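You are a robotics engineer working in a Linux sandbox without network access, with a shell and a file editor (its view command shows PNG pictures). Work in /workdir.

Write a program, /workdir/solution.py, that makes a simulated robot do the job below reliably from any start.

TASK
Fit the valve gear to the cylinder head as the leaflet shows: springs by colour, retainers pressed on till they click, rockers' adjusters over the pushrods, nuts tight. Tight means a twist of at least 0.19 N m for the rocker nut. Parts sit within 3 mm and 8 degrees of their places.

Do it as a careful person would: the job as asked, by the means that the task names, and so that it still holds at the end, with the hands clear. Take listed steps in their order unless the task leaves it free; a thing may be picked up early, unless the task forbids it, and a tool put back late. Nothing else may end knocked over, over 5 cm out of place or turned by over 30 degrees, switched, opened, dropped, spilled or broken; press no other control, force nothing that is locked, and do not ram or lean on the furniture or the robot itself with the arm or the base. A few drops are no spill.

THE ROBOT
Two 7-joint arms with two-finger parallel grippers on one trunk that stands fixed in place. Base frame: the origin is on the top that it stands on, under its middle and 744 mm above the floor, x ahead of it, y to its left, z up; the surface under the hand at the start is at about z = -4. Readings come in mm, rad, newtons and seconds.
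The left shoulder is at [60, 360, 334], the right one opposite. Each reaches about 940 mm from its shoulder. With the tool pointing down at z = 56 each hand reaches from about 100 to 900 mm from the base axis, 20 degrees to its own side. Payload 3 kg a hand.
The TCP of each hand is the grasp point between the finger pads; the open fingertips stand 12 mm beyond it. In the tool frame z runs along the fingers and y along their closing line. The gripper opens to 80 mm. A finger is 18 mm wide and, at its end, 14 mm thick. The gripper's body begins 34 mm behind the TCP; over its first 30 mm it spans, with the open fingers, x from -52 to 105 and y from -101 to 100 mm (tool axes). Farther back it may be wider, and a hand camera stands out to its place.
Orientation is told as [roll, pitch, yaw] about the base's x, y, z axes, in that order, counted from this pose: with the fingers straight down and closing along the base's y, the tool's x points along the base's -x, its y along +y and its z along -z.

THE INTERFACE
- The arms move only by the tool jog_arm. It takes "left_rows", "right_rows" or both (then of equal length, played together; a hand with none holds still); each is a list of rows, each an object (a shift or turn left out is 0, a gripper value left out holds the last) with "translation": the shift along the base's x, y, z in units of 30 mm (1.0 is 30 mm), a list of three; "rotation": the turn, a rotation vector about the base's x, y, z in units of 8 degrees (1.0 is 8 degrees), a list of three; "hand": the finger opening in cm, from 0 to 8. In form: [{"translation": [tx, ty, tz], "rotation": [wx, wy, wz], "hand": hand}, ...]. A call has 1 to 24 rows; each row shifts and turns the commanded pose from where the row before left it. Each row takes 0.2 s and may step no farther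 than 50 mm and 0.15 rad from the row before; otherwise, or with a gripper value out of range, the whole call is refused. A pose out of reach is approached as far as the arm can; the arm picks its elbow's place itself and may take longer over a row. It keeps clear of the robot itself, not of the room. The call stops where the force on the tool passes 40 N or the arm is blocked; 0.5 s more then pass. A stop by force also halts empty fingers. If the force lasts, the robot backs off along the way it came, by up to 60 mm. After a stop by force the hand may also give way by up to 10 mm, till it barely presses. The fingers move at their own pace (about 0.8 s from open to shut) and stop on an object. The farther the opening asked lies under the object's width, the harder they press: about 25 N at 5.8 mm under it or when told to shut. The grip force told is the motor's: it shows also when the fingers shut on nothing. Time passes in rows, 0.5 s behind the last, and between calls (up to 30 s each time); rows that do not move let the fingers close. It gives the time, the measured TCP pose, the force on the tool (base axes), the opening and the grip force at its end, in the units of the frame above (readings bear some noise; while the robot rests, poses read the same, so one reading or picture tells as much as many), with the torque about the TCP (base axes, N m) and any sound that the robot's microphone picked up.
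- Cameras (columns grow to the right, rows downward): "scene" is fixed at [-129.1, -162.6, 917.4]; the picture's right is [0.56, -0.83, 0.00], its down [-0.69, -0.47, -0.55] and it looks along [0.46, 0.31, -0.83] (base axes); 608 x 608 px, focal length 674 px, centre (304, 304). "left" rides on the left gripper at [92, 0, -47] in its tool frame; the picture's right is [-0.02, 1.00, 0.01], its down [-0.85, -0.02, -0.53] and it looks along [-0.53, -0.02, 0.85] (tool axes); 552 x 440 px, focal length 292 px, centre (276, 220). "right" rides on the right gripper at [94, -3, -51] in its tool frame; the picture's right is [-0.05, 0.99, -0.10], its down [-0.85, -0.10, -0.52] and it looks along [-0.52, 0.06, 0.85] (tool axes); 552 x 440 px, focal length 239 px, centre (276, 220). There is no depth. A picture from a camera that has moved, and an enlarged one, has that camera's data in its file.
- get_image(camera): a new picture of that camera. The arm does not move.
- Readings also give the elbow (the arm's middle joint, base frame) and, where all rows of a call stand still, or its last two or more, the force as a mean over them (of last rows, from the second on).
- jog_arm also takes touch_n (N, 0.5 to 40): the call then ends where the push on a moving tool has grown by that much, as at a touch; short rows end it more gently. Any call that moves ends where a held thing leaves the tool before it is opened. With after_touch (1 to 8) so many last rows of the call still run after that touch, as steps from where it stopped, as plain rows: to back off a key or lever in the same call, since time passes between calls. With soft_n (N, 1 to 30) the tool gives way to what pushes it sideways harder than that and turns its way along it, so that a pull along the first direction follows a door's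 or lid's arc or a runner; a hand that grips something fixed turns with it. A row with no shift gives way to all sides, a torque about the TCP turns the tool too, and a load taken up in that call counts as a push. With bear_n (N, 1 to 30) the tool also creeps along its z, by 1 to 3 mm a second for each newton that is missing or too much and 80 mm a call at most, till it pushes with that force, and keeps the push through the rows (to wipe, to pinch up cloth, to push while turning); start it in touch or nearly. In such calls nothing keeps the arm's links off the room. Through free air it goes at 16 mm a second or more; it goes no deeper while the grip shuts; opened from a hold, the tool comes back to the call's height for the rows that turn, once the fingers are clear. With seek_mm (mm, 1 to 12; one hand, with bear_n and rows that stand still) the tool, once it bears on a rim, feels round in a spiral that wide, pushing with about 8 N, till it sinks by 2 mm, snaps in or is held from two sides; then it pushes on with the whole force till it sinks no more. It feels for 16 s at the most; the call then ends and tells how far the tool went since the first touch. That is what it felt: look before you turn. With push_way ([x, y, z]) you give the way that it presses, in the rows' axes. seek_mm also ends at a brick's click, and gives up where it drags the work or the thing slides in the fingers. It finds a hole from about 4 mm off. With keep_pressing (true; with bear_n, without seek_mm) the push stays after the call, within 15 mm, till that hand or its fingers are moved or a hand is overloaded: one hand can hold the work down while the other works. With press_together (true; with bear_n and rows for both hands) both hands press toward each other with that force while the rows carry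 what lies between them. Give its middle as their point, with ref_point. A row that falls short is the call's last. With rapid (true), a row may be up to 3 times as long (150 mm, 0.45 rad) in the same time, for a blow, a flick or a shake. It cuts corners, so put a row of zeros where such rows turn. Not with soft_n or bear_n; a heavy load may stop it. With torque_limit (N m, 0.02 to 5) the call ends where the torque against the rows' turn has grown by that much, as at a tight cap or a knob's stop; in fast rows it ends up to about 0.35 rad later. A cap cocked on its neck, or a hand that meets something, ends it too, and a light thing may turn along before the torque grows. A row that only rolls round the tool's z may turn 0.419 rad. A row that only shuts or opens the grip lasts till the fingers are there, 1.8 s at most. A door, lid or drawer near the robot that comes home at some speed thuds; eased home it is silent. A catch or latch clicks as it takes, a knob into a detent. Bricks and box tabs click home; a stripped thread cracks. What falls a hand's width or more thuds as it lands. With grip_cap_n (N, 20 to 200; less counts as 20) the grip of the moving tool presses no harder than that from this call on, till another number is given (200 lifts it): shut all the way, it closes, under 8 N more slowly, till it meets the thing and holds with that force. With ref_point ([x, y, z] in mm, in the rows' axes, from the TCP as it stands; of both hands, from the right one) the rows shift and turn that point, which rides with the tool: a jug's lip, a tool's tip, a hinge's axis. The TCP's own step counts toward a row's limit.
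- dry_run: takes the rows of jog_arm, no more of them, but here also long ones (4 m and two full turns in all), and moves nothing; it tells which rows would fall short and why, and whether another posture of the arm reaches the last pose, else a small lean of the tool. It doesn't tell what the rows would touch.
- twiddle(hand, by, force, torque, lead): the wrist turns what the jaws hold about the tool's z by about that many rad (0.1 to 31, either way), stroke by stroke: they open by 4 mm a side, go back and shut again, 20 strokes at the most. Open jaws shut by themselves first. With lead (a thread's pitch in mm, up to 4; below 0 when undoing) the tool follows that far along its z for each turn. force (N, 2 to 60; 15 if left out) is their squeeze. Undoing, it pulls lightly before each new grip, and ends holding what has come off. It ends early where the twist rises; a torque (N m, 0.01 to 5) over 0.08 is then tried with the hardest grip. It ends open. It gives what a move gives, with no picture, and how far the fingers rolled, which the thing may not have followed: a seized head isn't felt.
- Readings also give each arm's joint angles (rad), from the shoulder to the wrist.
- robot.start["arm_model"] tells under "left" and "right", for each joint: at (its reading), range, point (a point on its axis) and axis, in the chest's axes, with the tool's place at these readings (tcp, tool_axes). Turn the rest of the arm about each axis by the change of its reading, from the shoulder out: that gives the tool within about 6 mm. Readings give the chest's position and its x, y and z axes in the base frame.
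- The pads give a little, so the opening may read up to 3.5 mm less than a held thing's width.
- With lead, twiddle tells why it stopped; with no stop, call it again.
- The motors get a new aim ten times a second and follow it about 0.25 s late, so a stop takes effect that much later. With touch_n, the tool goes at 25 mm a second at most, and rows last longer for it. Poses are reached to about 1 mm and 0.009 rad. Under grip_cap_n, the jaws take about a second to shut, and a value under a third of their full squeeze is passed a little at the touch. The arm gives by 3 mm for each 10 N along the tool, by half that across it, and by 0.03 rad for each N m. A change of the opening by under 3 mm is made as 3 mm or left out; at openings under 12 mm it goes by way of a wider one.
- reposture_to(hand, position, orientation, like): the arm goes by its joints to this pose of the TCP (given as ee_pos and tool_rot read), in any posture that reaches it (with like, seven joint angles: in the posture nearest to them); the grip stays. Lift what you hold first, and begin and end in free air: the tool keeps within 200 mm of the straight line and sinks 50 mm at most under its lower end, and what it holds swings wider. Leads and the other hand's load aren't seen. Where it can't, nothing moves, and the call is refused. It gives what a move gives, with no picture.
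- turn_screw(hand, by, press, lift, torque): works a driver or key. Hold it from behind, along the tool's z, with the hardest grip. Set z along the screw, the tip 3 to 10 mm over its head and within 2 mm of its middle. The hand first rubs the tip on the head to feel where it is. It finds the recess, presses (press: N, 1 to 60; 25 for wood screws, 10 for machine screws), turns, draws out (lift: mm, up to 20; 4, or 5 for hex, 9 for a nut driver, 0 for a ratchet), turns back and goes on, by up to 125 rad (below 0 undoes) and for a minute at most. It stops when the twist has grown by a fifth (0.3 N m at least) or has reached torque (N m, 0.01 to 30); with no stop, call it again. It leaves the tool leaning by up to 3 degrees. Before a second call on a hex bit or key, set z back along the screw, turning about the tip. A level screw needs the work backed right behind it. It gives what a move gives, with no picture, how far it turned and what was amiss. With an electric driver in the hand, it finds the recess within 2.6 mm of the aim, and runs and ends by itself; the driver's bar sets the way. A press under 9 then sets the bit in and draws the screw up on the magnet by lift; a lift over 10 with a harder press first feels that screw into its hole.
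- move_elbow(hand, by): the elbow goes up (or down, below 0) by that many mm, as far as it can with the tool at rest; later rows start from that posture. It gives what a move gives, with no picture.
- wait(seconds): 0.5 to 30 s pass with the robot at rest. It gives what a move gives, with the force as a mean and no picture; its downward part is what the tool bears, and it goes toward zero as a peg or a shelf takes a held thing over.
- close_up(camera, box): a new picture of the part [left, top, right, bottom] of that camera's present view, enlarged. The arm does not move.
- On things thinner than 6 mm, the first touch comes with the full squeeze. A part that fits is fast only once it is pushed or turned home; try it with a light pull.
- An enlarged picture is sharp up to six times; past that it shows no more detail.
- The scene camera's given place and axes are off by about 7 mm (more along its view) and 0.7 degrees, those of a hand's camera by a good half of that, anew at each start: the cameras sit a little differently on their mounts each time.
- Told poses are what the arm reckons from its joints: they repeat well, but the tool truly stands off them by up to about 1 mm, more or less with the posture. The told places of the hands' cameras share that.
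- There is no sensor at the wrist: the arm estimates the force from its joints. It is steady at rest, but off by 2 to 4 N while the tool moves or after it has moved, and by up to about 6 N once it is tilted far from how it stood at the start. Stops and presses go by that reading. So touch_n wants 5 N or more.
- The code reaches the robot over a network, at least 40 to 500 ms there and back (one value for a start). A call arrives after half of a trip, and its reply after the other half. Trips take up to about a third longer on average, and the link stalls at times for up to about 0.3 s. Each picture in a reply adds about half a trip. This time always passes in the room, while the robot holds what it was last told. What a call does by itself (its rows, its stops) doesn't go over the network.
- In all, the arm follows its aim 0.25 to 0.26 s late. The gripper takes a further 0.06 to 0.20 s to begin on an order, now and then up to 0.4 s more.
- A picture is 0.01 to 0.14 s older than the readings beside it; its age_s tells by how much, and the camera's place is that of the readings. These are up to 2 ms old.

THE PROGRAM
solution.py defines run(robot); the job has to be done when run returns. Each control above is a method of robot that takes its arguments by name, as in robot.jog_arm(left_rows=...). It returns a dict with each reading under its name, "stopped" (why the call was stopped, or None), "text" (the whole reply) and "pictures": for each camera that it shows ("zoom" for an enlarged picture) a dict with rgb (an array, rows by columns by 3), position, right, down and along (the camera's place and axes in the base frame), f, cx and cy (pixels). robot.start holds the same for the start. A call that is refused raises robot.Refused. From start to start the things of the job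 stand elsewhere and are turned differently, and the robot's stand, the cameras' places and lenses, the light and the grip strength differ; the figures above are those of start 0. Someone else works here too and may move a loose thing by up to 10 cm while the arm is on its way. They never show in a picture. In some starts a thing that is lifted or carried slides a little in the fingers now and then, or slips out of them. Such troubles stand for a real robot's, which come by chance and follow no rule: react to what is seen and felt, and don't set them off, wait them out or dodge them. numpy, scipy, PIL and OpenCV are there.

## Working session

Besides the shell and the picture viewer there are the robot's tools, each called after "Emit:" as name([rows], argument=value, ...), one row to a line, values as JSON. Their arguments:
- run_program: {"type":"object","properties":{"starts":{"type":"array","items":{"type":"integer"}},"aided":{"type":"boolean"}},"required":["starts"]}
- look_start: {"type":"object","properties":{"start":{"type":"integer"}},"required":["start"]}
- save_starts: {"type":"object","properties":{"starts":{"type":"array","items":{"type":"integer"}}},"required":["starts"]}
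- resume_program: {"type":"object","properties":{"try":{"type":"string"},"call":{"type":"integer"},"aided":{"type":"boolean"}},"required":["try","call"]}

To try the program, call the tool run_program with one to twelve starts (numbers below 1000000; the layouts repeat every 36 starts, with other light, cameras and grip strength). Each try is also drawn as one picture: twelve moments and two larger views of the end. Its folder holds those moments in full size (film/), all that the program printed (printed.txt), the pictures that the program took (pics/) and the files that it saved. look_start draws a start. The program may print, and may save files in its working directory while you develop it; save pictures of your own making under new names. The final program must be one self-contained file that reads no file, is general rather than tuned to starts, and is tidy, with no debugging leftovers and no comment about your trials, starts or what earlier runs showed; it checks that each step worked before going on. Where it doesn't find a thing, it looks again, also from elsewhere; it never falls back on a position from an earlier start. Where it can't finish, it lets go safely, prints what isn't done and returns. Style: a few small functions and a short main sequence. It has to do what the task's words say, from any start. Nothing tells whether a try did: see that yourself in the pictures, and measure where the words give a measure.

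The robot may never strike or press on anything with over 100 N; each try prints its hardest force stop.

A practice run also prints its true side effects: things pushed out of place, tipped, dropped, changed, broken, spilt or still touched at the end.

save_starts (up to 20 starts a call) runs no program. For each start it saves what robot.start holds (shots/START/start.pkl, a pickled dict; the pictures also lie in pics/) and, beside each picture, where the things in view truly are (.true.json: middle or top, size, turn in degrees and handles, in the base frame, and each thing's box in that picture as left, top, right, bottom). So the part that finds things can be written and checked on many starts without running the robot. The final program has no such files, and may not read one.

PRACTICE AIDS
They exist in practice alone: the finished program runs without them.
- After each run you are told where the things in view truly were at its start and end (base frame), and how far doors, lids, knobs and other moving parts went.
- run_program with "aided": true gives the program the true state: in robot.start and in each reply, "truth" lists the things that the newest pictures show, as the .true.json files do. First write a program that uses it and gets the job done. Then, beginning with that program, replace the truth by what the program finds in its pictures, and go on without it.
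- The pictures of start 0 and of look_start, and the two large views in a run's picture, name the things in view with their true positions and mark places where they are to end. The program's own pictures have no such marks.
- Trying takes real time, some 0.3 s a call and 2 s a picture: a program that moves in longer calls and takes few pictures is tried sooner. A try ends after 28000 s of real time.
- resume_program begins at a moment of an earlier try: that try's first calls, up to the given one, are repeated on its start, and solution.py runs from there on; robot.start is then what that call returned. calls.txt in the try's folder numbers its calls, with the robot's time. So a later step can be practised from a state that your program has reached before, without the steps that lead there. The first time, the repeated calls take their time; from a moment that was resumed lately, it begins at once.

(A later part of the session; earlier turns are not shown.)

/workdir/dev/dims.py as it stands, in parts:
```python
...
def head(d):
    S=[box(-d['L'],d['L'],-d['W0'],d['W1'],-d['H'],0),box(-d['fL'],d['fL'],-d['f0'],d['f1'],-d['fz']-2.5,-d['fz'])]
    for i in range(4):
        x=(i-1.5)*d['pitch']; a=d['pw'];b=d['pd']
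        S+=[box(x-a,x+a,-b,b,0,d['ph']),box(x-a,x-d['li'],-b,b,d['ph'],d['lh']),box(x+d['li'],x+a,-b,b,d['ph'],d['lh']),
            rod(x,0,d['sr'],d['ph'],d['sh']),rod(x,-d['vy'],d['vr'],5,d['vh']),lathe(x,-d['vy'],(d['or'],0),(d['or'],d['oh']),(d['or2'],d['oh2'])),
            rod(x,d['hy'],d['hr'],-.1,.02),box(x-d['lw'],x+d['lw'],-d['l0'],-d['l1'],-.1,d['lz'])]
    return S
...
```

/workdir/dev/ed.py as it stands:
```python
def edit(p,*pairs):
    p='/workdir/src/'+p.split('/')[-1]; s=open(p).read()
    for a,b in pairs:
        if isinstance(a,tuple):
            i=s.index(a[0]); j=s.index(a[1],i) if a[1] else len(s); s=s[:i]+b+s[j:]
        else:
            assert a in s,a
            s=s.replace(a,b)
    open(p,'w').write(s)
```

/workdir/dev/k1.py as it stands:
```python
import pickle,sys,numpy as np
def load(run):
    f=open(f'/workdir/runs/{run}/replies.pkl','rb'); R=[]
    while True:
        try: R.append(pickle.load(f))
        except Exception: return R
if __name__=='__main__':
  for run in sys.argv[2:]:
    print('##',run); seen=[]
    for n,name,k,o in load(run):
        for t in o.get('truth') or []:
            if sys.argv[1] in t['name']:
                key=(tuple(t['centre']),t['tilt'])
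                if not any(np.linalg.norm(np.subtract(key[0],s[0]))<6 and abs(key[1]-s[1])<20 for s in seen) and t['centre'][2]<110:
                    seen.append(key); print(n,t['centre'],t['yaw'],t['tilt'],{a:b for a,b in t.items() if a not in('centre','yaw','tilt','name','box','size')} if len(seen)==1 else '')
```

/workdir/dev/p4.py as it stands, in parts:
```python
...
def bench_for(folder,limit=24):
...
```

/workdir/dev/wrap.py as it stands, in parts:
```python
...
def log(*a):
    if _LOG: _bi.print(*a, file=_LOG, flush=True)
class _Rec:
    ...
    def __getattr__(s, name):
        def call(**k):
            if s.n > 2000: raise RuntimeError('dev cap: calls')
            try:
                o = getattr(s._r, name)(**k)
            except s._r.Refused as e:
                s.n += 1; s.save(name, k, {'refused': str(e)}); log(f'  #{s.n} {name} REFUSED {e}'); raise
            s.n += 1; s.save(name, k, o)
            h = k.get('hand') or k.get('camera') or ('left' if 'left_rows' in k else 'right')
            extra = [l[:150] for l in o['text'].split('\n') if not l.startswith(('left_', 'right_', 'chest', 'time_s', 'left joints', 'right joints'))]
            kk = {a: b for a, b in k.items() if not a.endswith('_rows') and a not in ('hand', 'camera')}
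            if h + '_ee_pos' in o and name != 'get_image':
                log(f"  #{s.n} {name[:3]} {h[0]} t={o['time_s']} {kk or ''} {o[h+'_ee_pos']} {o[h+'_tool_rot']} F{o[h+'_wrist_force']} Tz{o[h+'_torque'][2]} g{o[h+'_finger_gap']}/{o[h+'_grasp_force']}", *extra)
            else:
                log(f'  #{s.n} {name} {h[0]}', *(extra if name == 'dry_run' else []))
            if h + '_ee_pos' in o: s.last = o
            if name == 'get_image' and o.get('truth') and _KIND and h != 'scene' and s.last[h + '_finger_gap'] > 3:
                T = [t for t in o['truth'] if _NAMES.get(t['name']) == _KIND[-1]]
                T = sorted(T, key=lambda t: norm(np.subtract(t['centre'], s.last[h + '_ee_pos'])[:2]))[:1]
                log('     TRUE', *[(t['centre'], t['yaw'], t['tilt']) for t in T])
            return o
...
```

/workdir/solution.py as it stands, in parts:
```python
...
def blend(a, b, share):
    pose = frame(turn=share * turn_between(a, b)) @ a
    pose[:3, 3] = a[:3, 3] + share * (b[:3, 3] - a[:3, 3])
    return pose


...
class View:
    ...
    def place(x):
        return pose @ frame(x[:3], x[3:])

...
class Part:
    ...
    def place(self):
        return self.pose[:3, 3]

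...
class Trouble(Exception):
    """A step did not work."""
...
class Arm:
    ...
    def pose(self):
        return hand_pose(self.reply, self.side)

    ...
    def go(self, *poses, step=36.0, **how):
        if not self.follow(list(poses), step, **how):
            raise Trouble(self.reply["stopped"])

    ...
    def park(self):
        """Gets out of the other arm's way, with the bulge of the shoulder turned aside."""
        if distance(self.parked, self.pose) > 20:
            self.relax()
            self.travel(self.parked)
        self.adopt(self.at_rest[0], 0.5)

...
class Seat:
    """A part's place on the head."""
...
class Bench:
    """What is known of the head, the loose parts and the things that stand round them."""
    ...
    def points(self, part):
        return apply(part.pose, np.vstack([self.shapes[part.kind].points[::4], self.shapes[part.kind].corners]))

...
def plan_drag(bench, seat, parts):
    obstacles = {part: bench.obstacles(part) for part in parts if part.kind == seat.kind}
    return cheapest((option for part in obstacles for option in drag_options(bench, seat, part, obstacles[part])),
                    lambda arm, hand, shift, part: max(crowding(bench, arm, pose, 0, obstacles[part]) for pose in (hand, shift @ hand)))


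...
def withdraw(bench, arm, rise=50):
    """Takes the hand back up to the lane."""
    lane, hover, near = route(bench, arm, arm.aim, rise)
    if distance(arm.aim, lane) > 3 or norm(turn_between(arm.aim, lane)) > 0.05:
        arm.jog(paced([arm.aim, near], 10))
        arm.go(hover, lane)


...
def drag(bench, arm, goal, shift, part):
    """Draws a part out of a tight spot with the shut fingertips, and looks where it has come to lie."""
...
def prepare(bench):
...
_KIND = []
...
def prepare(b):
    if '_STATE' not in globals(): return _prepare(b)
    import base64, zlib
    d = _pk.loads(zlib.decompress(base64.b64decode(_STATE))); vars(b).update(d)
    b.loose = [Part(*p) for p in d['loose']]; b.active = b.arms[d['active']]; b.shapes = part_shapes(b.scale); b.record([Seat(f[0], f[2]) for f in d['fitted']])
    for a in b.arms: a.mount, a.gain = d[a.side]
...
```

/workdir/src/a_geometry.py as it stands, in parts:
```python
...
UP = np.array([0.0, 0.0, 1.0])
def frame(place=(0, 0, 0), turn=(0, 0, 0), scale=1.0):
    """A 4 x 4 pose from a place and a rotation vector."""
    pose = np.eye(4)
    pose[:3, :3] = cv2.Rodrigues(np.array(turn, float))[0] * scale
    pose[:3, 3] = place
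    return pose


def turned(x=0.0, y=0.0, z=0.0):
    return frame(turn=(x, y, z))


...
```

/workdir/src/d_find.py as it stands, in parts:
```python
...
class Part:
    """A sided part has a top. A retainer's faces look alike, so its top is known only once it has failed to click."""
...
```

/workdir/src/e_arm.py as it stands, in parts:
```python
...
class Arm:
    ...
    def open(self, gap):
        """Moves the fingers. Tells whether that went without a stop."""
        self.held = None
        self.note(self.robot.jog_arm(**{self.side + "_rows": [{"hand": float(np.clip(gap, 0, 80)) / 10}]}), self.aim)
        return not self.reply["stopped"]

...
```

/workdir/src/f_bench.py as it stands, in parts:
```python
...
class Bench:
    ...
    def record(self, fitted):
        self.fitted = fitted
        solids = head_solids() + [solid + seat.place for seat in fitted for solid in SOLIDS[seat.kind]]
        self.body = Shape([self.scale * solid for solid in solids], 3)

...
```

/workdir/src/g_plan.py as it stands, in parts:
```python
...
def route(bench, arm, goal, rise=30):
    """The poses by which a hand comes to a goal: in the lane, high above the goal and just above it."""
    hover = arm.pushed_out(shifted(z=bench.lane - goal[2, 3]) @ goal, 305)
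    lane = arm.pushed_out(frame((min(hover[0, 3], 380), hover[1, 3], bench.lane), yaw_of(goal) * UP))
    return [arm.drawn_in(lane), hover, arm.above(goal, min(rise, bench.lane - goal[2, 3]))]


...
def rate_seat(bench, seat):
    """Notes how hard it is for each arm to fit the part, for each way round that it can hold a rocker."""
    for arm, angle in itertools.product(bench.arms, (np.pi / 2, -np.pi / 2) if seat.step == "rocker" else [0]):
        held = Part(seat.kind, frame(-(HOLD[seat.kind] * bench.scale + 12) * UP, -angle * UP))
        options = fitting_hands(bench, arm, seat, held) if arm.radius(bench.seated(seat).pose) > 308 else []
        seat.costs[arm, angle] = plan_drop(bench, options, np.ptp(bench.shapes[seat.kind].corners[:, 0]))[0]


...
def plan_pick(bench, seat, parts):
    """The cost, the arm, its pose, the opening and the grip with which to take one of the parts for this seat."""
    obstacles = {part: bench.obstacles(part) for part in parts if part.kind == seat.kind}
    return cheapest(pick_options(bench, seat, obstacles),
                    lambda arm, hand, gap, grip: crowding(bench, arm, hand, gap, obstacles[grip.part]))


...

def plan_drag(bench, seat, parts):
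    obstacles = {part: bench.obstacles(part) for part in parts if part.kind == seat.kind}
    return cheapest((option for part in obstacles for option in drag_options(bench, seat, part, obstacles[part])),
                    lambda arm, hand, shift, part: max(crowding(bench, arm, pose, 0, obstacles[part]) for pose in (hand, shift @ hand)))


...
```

```bash
cd /workdir; cat > dev/x2.py <<'E'
def _real_run(robot):
    b=Bench(robot); prepare(b)
    todo=[max((p for p in b.loose if p.kind==k),key=lambda p:p.lean+(b.points(p)[:,2].min()<b.board-5)) for k in ('retainer','nut','rocker','blue spring')]
    todo+=[max((p for p in b.loose if p.kind==k),key=lambda p:p.place[2]-5*p.lean) for k in ('retainer','rocker')]
    for p in todo:
        if p not in b.loose: continue
        _KIND.append(p.kind)
        try:
            withdraw(b,b.active)
            pl=plan_drag(b,Seat(p.kind,0),[p])
            if pl[0]==np.inf: _bi.print('none',p.kind,p.place); continue
            n=len(b.loose); drag(b,*pl[1:])
            _bi.print(p.kind,p.place,round(p.lean,2),'tilt',round(np.arccos(min(1,pl[2][2,2])),2),'by',pl[3][:3,3],'->',[(q.place-p.place,round(q.lean,2)) for q in b.loose[n-1:]])
        except Trouble as e: _bi.print('TROUBLE',p.kind,e)
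    b.active.park()
E
python3 dev/mk.py >/dev/null; cat dev/x2.py >> solution.py
```

```text
(no output)
```

Emit:
run_program(starts=[46,50], aided=true)

```text
start 46: the program ran to its end; ended at 496 s after 173 calls; force stops 0; side effects: none; picture: runs/045_start46/film.png
truly, at the start (base frame, mm): cylinder head middle [264.0, 85.0, 69.0], turned -88.0 degrees; red valve spring middle [268.0, 323.0, 26.0], turned 6.0 degrees; pushrod middle [384.0, 236.0, 49.0], turned 6.0 degrees; rocker arm middle [293.0, -161.0, 20.0], turned 8.0 degrees; blue valve spring middle [291.0, 383.0, 26.0], turned 97.0 degrees; pushrod middle [371.0, 287.0, 49.0], turned 138.0 degrees; rocker arm middle [152.0, -2.0, 10.0], turned 147.0 degrees; blue valve spring middle [294.0, 454.0, 26.0], turned 67.0 degrees; pushrod middle [358.0, 338.0, 49.0], turned -81.0 degrees; rocker arm middle [369.0, -162.0, 20.0], turned -173.0 degrees; red valve spring middle [277.0, 254.0, 26.0], turned 4.0 degrees; pushrod middle [344.0, 388.0, 49.0], turned 150.0 degrees; rocker arm middle [324.0, -305.0, 11.0], turned 16.0 degrees; rocker nut middle [197.0, -113.0, 18.0], turned -1.0 degrees; spring retainer middle [174.0, 390.0, 13.0], turned 153.0 degrees; rocker nut middle [248.0, -130.0, 18.0], turned 13.0 degrees
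truly, at the end (base frame, mm): cylinder head middle [264.0, 85.0, 69.0], turned -88.0 degrees; red valve spring middle [268.0, 323.0, 26.0], turned 6.0 degrees; pushrod middle [384.0, 236.0, 49.0], turned 6.0 degrees; rocker arm middle [293.0, -161.0, 20.0], turned 8.0 degrees; blue valve spring middle [291.0, 384.0, 26.0], turned 96.0 degrees; pushrod middle [371.0, 287.0, 49.0], turned 138.0 degrees; rocker arm middle [152.0, 6.0, 10.0], turned 142.0 degrees; blue valve spring middle [294.0, 454.0, 26.0], turned 67.0 degrees; pushrod middle [358.0, 338.0, 49.0], turned -81.0 degrees; rocker arm middle [388.0, -177.0, 20.0], turned -173.0 degrees; red valve spring middle [277.0, 254.0, 26.0], turned 4.0 degrees; pushrod middle [344.0, 388.0, 49.0], turned 150.0 degrees; rocker arm middle [324.0, -305.0, 11.0], turned 16.0 degrees; rocker nut middle [197.0, -113.0, 18.0], turned -1.0 degrees; spring retainer middle [174.0, 390.0, 13.0], turned 153.0 degrees; rocker nut middle [248.0, -130.0, 18.0], turned 13.0 degrees
retainer [117.83 491.05   0.34] 0.0 tilt 0.7 by [ 9.27 28.53  0.  ] -> [(array([ 7.63, 23.15,  2.  ]), np.float64(0.0))]
nut [ 226.78 -305.69   10.18] 1.58 tilt 0.3 by [30.  0.  0.] -> [(array([ 8.07, -1.64, -0.77]), np.float64(1.55))]
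rocker [149.86  -4.33   8.49] 1.52 tilt 0.15 by [-9.27 28.53  0.  ] -> [(array([-1.15,  7.02, -0.  ]), np.float64(1.7))]
blue spring [291.04 383.53  25.92] 0.0 tilt 0.7 by [-9.27 28.53  0.  ] -> [(array([-0.01, -0.15, -0.02]), np.float64(0.0))]
TROUBLE retainer the place was out of reach
rocker [ 368.19 -163.07   17.54] 0.07 tilt 0.0 by [ 24.27 -17.63   0.  ] -> [(array([ 19.58, -15.31,   3.33]), np.float64(0.31))]

start 50: the program ran to its end; ended at 494 s after 187 calls; force stops 0; side effects: none; picture: runs/045_start50/film.png
truly, at the start (base frame, mm): cylinder head middle [300.0, 138.0, 67.0], turned -101.0 degrees; red valve spring middle [385.0, 475.0, 27.0], turned 161.0 degrees; pushrod middle [458.0, 459.0, 49.0], turned -48.0 degrees; rocker arm middle [302.0, -105.0, 22.0], turned -40.0 degrees; blue valve spring middle [371.0, 301.0, 27.0], turned -23.0 degrees; pushrod middle [453.0, 411.0, 49.0], turned -38.0 degrees; rocker arm middle [221.0, -250.0, 10.0], turned -126.0 degrees; blue valve spring middle [351.0, 361.0, 27.0], turned 37.0 degrees; pushrod middle [448.0, 363.0, 49.0], turned 87.0 degrees; rocker arm middle [426.0, -169.0, 10.0], turned -180.0 degrees; red valve spring middle [384.0, 434.0, 27.0], turned 137.0 degrees; pushrod middle [443.0, 314.0, 49.0], turned -76.0 degrees; rocker arm middle [183.0, 10.0, 22.0], turned -90.0 degrees; spring retainer middle [342.0, 485.0, 15.0], turned -115.0 degrees; rocker nut middle [270.0, -43.0, 20.0], turned 57.0 degrees; spring retainer middle [250.0, 451.0, 15.0], turned 106.0 degrees
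truly, at the end (base frame, mm): cylinder head middle [300.0, 138.0, 67.0], turned -101.0 degrees; red valve spring middle [385.0, 475.0, 27.0], turned 161.0 degrees; rocker arm middle [324.0, -106.0, 22.0], turned -41.0 degrees; blue valve spring middle [371.0, 301.0, 27.0], turned -23.0 degrees; pushrod middle [453.0, 411.0, 49.0], turned -38.0 degrees; rocker arm middle [221.0, -250.0, 10.0], turned -126.0 degrees; blue valve spring middle [351.0, 362.0, 27.0], turned 38.0 degrees; rocker arm middle [456.0, -169.0, 10.0], turned -180.0 degrees; red valve spring middle [384.0, 434.0, 27.0], turned 137.0 degrees; rocker arm middle [183.0, 10.0, 22.0], turned -90.0 degrees; spring retainer middle [342.0, 485.0, 15.0], turned -115.0 degrees; rocker nut middle [270.0, -43.0, 20.0], turned 57.0 degrees; spring retainer middle [250.0, 451.0, 15.0], turned 106.0 degrees; rocker nut middle [194.0, -57.0, 20.0], turned 73.0 degrees; spring retainer middle [279.0, 386.0, 15.0], turned -164.0 degrees; rocker nut middle [200.0, -186.0, 20.0], turned 87.0 degrees
retainer [205.95 248.39  10.41] 0.79 tilt 0.0 by [-24.27 -17.63   0.  ] -> [(array([-6.16, -2.67, -1.31]), np.float64(0.0))]
nut [ 148.91 -235.75   11.26] 1.6 tilt 0.3 by [-24.27  17.63   0.  ] -> [(array([ 0.33, 11.09, -1.2 ]), np.float64(1.22))]
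rocker [ 427.51 -168.21    8.47] 0.06 tilt 0.0 by [30.  0.  0.] -> [(array([28.59, -0.96, -0.3 ]), np.float64(0.01))]
blue spring [350.51 361.58  27.31] 0.0 tilt 0.15 by [ 9.27 28.53  0.  ] -> [(array([0.23, 0.42, 0.18]), np.float64(0.0))]
retainer [275.98 374.79  15.46] 0.0 tilt 0.45 by [ 9.27 28.53  0.  ] -> [(array([ 1.92, 10.57, -2.  ]), np.float64(0.0))]
rocker [ 302.82 -105.18   20.48] 0.06 tilt 0.0 by [30.  0.  0.] -> [(array([20.67, -1.22, -2.57]), np.float64(0.01))]
```

```bash
cd /workdir; for s in 46 50; do grep -a "DRAG\|touch_n': \(6\|15\)" runs/045_start$s/log.txt | sed -E 's/stopped in row ([0-9]*).*/STOP \1/; s/t=[0-9.]* //' | cut -c1-170; done
```

```text
DRAG retainer left [117.83 491.05   0.34] by [ 9.27 28.53  0.  ] hand [118.25 491.79  20.04] [0.32 0.56 0.76]
  #87 jog l {'touch_n': 6} [119.6, 497.2, 21.4] [0.002, 0.704, 1.046] F[0.8, -1.1, 0.4] Tz-0.07 g0.0/25.6 STOP 13
  #88 jog l {'touch_n': 15} [128.5, 524.2, 21.2] [0.0, 0.698, 1.044] F[0.4, -2.3, 4.5] Tz-0.02 g0.0/26.2
DRAG nut left [ 226.78 -305.69   10.18] by [30.  0.  0.] hand [ 223.21 -309.26   37.53] [0.21 0.21 0.96]
  #101 jog l {'touch_n': 6} [224.0, -309.1, 36.5] [0.003, -0.302, -2.36] F[0.3, -1.0, 0.8] Tz0.11 g0.0/25.5 STOP 15
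  #102 jog l {'touch_n': 15} [254.4, -308.5, 34.7] [0.003, -0.304, -2.36] F[-0.3, -0.2, 0.2] Tz0.07 g0.0/25.1
DRAG rocker right [149.86  -4.33   8.49] by [-9.27 28.53  0.  ] hand [156.02  -7.88  34.39] [-0.13  0.07  0.99]
  #121 jog r {'touch_n': 6} [156.2, -8.1, 34.1] [0.002, 0.149, 2.62] F[-1.3, 0.2, -0.1] Tz0.08 g0.0/23.6 STOP 14
  #122 jog r {'touch_n': 15} [151.6, 6.7, 33.0] [0.002, 0.149, 2.62] F[-0.5, -0.9, -1.2] Tz0.26 g0.0/23.8 STOP 11
DRAG blue spring left [291.04 383.53  25.92] by [-9.27 28.53  0.  ] hand [291.04 384.38  58.58] [0.   0.64 0.76]
  #140 jog l {'touch_n': 6} [291.8, 383.4, 58.6] [0.005, 0.701, 1.574] F[0.4, -0.4, 0.8] Tz0.05 g0.0/25.6 STOP 13
  #141 jog l {'touch_n': 15} [290.4, 391.7, 60.4] [-0.005, 0.705, 1.567] F[1.3, -2.1, 8.7] Tz-0.08 g0.0/25.3 STOP 7
DRAG retainer left [177.3  300.26  12.42] by [24.27 17.63  0.  ] hand [182.58 303.06  32.12] [ 0.32 -0.56  0.76]
DRAG rocker left [ 368.19 -163.07   17.54] by [ 24.27 -17.63   0.  ] hand [ 368.19 -163.07   39.78] [0. 0. 1.]
  #165 jog l {'touch_n': 6} [368.3, -162.4, 38.9] [0.0, 0.0, -1.831] F[-0.7, -1.6, 0.0] Tz0.08 g0.0/25.3 STOP 15
  #166 jog l {'touch_n': 15} [393.0, -181.0, 39.1] [0.0, 0.0, -1.831] F[-1.5, 1.9, 6.9] Tz0.05 g0.0/25.5
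DRAG retainer right [205.95 248.39  10.41] by [-24.27 -17.63   0.  ] hand [205.95 248.39  33.61] [0. 0. 1.]
  #94 jog r {'touch_n': 6} [206.0, 248.7, 33.2] [-0.002, -0.001, 1.832] F[0.9, 0.4, 0.7] Tz0.24 g0.0/26.3 STOP 15
  #95 jog r {'touch_n': 15} [181.7, 230.0, 31.0] [-0.002, -0.001, 1.832] F[0.3, -0.1, 0.4] Tz0.26 g0.0/26.9
DRAG nut left [ 148.91 -235.75   11.26] by [-24.27  17.63   0.  ] hand [ 145.34 -239.32   37.7 ] [0.21 0.21 0.96]
  #111 jog l {'touch_n': 6} [145.9, -239.7, 37.0] [-0.002, -0.304, -2.356] F[-0.2, -0.3, 2.2] Tz-0.09 g0.0/27.1 STOP 15
  #112 jog l {'touch_n': 15} [121.3, -221.9, 38.1] [0.005, -0.305, -2.358] F[1.0, -1.0, 8.8] Tz-0.13 g0.0/26.4
DRAG rocker right [ 427.51 -168.21    8.47] by [30.  0.  0.] hand [ 427.51 -168.21   29.82] [0. 0. 1.]
  #134 jog r {'touch_n': 6} [427.5, -167.6, 29.0] [-0.002, 0.0, 0.0] F[0.0, -0.7, 1.8] Tz0.3 g0.0/26.7 STOP 14
  #135 jog r {'touch_n': 15} [457.9, -168.1, 28.8] [-0.002, 0.0, 0.0] F[-3.1, -1.5, 7.3] Tz0.29 g0.0/26.3
DRAG blue spring left [350.51 361.58  27.31] by [ 9.27 28.53  0.  ] hand [343.41 361.58  56.93] [0.15 0.   0.99]
  #153 jog l {'touch_n': 6} [343.8, 362.3, 57.3] [-0.002, 0.15, 0.002] F[-1.1, -0.6, 2.3] Tz-0.2 g0.0/26.6 STOP 14
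  #154 jog l {'touch_n': 15} [347.1, 370.1, 60.6] [-0.007, 0.149, -0.005] F[0.2, -2.1, 4.9] Tz-0.27 g0.0/26.7 STOP 8
DRAG retainer left [275.98 374.79  15.46] by [ 9.27 28.53  0.  ] hand [273.48 373.35  34.56] [0.38 0.22 0.9 ]
  #166 jog l {'touch_n': 6} [274.0, 373.5, 34.5] [0.002, 0.452, 0.524] F[-0.7, 0.5, 1.8] Tz-0.04 g0.0/26.6 STOP 14
  #167 jog l {'touch_n': 15} [277.3, 385.5, 34.2] [0.002, 0.454, 0.524] F[0.3, -0.5, 6.6] Tz-0.13 g0.0/26.7 STOP 9
DRAG rocker left [ 302.82 -105.18   20.48] by [30.  0.  0.] hand [ 302.82 -105.18   41.75] [0. 0. 1.]
  #179 jog l {'touch_n': 6} [303.3, -105.9, 40.5] [0.005, -0.002, -2.356] F[0.0, -0.9, 2.0] Tz-0.1 g0.0/26.6 STOP 15
  #180 jog l {'touch_n': 15} [332.9, -105.4, 40.5] [0.005, -0.002, -2.356] F[-3.1, -1.7, 4.6] Tz-0.18 g0.0/26.5
```

```bash
cd /workdir/dev; export OMP_NUM_THREADS=1 OPENBLAS_NUM_THREADS=1; python3 - <<'E'
from ed import edit
edit('g_plan.py',('''def plan_drag(bench, seat, parts):
    obstacles = {part: bench.obstacles(part) for part in parts if part.kind == seat.kind}
''','''def plan_drag(bench, seat, parts):
    """The best way to draw one of the parts for this seat aside. One that stands tall would tip instead."""
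    obstacles = {part: bench.obstacles(part) for part in parts
                 if part.kind == seat.kind and np.ptp(bench.points(part)[:, 2]) < 31 * bench.scale}
'''))
E
cd ..; python3 dev/k1.py 'blue valve' 044_start46; sed -n 20,40p dev/p4.py; cat dev/j1.py | head -30
```

```text
## 044_start46
0 [291.0, 383.0, 26.0] 97.0 0 {'foot_top_z': [8.0, 44.0]}
0 [294.0, 454.0, 26.0] 67.0 0 
161 [294.0, 454.0, 58.0] 67.0 0 
169 [387.0, 90.0, 40.0] -31.0 1 
170 [388.0, 90.0, 26.0] -31.0 1 
193 [388.0, 89.0, 58.0] -31.0 0 
205 [228.0, 111.0, 93.0] -170.0 1 
206 [227.0, 112.0, 74.0] -169.0 0 
228 [291.0, 383.0, 58.0] 97.0 0 
229 [312.0, 354.0, 21.0] -179.0 90 
        if name=='get_image' and len(V)<limit:
            h=kw['camera']; V.append(b.corrected(A[h],View(with_rgb(o)['pictures'][h],hand_pose(last,h),last[h+'_finger_gap']))); V[-1].n=n; V[-1].truth=o.get('truth')
        for t in o.get('truth') or []:
            if len(V)<=24 and not any(t['name']==u['name'] and norm(np.subtract(t['centre'],u['centre']))<8 for u in T): T.append(t)
    return b,V,T or truth(k)
if __name__=='__main__':
    for f in sys.argv[1:]:
        print('==',f); b,V,T=bench_for(f); t0=time.time(); log=lambda *a: a[0]=='found' and print('  ',*a); b.take_stock(V[:16]); print('t',round(time.time()-t0),b.colours); used=[]
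        pickle.dump({k:getattr(b,k) for k in ('leaflet','cloths','rack','mat','colours')}|dict(loose=[(p.kind,p.pose,p.merit) for p in b.loose]),open(f'/workdir/runs/{f}/stock.pkl','wb'))
        for t in T:
            if t['name'] in NAMES:
                m=[p for p in b.loose if p.kind==NAMES[t['name']] and norm((p.place-t['centre'])[:2])<6]; used+=m
                if not m or abs(np.degrees(m[0].lean)-t['tilt'])>10: print('BAD',t['name'],t['centre'],t['tilt'],[(p.place,round(np.degrees(p.lean)),round(p.merit,2)) for p in m])
        for p in b.loose:
            if p not in used and (p.kind not in ("nut","retainer") or p.lean>.1 or p.merit<.5): print('EXTRA',p.kind,p.place,round(p.lean,2),round(p.merit,2))
import sys,pickle,numpy as np
np.set_printoptions(precision=2,suppress=True,linewidth=220)
f=open(f'runs/{sys.argv[1]}/replies.pkl','rb'); a,b=map(int,sys.argv[2:4])
while 1:
    try: n,name,k,o=pickle.load(f)
    except EOFError: break
    if n>b: break
    if n>=a:
        h = k.get('hand') or k.get('camera') or ('left' if 'left_rows' in k else 'right')
        if 'refused' in o: print(n,name,h,'REFUSED like',np.array(k.get('like'))); continue
        if 'left_joint angles' in o: print(n,name[:3],h[0],np.round(o[h+'_ee_pos']),'L',np.array(o['left_joint angles']),'R',np.array(o['right_joint angles']),np.round(o[h+'_elbow']),np.array(k['like']) if 'like' in k else '')
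```

```bash
cd /workdir; export OMP_NUM_THREADS=1 OPENBLAS_NUM_THREADS=1; python3 dev/mk.py >/dev/null; cat > dev/g5.py <<'E'
from g1 import *
np.set_printoptions(precision=2,suppress=True,linewidth=200)
def state(run,st):
    b,_,T=bench_for(run,0); d=pickle.load(open(f"runs/{run}/state_{st}.pkl","rb")); vars(b).update(d); b.loose=[Part(*p) for p in d['loose']]; b.active=b.arms[0]; b.record([Seat(f[0],f[2]) for f in d['fitted']]); return b
def one(a):
    run,st,kind='044_start46','spring3','blue spring'; pose=frame((312.2,354.5,20.7),a*UP)@turned(y=1.56)
    b=state(run,st); T=Part(kind,pose,.7); b.loose=[p for p in b.loose if p.kind!=kind]+[T]; seat=Seat(kind,int(st[-1])-1); rate_seat(b,seat)
    t0=time.time(); pl=plan_pick(b,seat,b.loose); s=f'{a:.2f} pick {pl[0]:.0f}'
    if pl[0]>60:
        pl=plan_drag(b,seat,b.loose); s+=f'  drag {pl[0]:.0f} {len(pl)>1 and (pl[1].side,pl[2][:3,3],pl[2][:3,2],pl[2][:3,1],pl[3][:3,3])} {time.time()-t0:.0f}'
    return s
if __name__=='__main__':
  with mp.Pool(2) as P:
    for s in P.imap(one,np.arange(12)*np.pi/6): print(s,flush=True)
E
python3 dev/g5.py; ls runs/044_start46/pics | tail -40 | grep png | head -3; awk '/===== pushrod 1/,/===== rocker 1/' runs/044_start49/log.txt | grep -a 'PICK\|PRINT\|^found\|SET\|rests\|INSERT\|=====' | grep -av 'found \(nut\|rocker\)' | cut -c1-150
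```

```text
0.00 pick 29
0.52 pick 23
1.05 pick 55
1.57 pick inf  drag 56 ('right', array([312.2 , 354.5 ,  45.21]), array([0., 0., 1.]), array([-0.26,  0.97,  0.  ]), array([-24.27,  17.63,   0.  ])) 8
2.09 pick inf  drag 128 ('right', array([312.2 , 354.5 ,  45.21]), array([0., 0., 1.]), array([-0.26,  0.97,  0.  ]), array([-30.,   0.,   0.])) 11
2.62 pick 46
3.14 pick 28
3.67 pick 23
4.19 pick 55
4.71 pick inf  drag 56 ('right', array([312.2 , 354.5 ,  45.21]), array([0., 0., 1.]), array([-0.26,  0.97,  0.  ]), array([-24.27,  17.63,   0.  ])) 9
5.24 pick inf  drag 128 ('right', array([312.2 , 354.5 ,  45.21]), array([0., 0., 1.]), array([-0.26,  0.97,  0.  ]), array([-30.,   0.,   0.])) 12
5.76 pick 46
438_left.png
440_left.png
442_left.png
===== pushrod 1 call 657 t 1310.1
PICK pushrod 1 right [379.48 331.46  43.79] lean 0.0 hand z [0. 0. 1.] gap 24 held [  0.    -0.   -30.13] 0.0
PRINT Trying again, as the part slipped out of the fingers.
found pushrod [369.32 505.24   1.5 ] 0.46
PICK pushrod 1 left [364.1  379.45  42.89] lean 0.0 hand z [ 0.11 -0.1   0.99] gap 24 held [  3.61   0.   -29.86] 0.15
SET DOWN pushrod 1 [364.01 -60.    37.67] 0.0
rests [363.88 -57.65  38.66] 0.0 0.63
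PICK pushrod 1 right [363.88 -57.65  38.66] lean 0.0 hand z [0. 0. 1.] gap 24 held [ -0.     0.   -30.13] 0.0
INSERT pushrod 1 right [266.41 226.79  93.22]
===== pushrod 2 call 737 t 1474.2
PICK pushrod 2 left [332.99 475.4   43.14] lean 0.0 hand z [0.03 0.29 0.96] gap 24 held [ -7.13  -0.   -29.06] 0.3
SET DOWN pushrod 2 [363.91 -59.95  37.67] 0.0
PRINT Trying again, as stopped in row 6 (left hand): the held thing left the tool; the commanded pose is now the measured one.
found pushrod [364.34 -60.54  37.56] 0.6
PICK pushrod 2 right [364.34 -60.54  37.56] lean 0.0 hand z [0. 0. 1.] gap 24 held [  0.     0.   -30.13] 0.0
INSERT pushrod 2 right [279.26 176.58  95.82]
===== pushrod 3 call 803 t 1599.6
PICK pushrod 3 left [348.55 427.36  43.33] lean 0.0 hand z [0.07 0.02 1.  ] gap 24 held [  1.69   0.   -30.07] 0.07
INSERT pushrod 3 left [290.64 125.62  94.3 ]
===== pushrod 4 call 842 t 1666.0
PRINT Trying again, as no free way was found.
found pushrod [379.27 331.1   43.46] 0.56
PICK pushrod 4 left [379.27 331.1   43.46] lean 0.0 hand z [0. 0. 1.] gap 24 held [ -0.    -0.   -30.13] 0.0
INSERT pushrod 4 left [302.28  74.08  91.72]
===== rocker 1 call 919 t 1798.3
```

```bash
cd /workdir/dev; python3 - <<'E'
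from ed import edit
edit('g_plan.py',('''    """The best way to draw one of the parts for this seat aside. One that stands tall would tip instead."""
    obstacles = {part: bench.obstacles(part) for part in parts
                 if part.kind == seat.kind and np.ptp(bench.points(part)[:, 2]) < 31 * bench.scale}
''','''    """The best way to draw a well seen part for this seat aside. One that stands tall would tip instead."""
    obstacles = {part: bench.obstacles(part) for part in parts
                 if part.kind == seat.kind and len(part.views) > 1 and np.ptp(bench.points(part)[:, 2]) < 31 * bench.scale}
'''))
E
cat > chaos.py <<'E'

_rng=None; _seize=seize; _drops=[]; _fill2=fill; _bad=set()
def seize(bench, arm, grip):
    global _rng
    _rng=_rng or np.random.default_rng(int(abs(bench.head[1,3])*1000))
    _seize(bench, arm, grip); k=arm.held.kind
    if grip.hand[2,3]<bench.board+75 and len(_drops)<6 and (_rng.random()<0.13 and _drops.count(k)<2 or k=='pushrod' and k not in _drops):
        _drops.append(k); lane,hover,near=route(bench,arm,grip.hand)
        if _rng.random()<0.75: arm.go(hover); arm.go(blend(near,hover,_rng.uniform(.3,.9)))
        log('PRINT CHAOS',k,arm.pose[:3,3].round()); arm.open(arm.gap+4); arm.open(0)
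        raise Trouble('the part slipped out of the fingers')
def fill(b, seat):
    if ({'retainer':'spring','nut':'rocker'}.get(seat.step),seat.station) in _bad: return
    try: _fill2(b, seat)
    except (RuntimeError,Trouble) as e:
        if 'calls' in str(e): raise
        _bi.print('FAIL',seat,e); log('PRINT FAIL'); _bad.add((seat.step,seat.station))
E
sed -i 's/s.n > 2000/s.n > 2400/' wrap.py; cd ..; python3 dev/mk.py; cat dev/chaos.py >> solution.py
```

```text
LINT name nut_yaw
LINT global grind_tight nut_yaw
LINT global tighten nut_yaw
```

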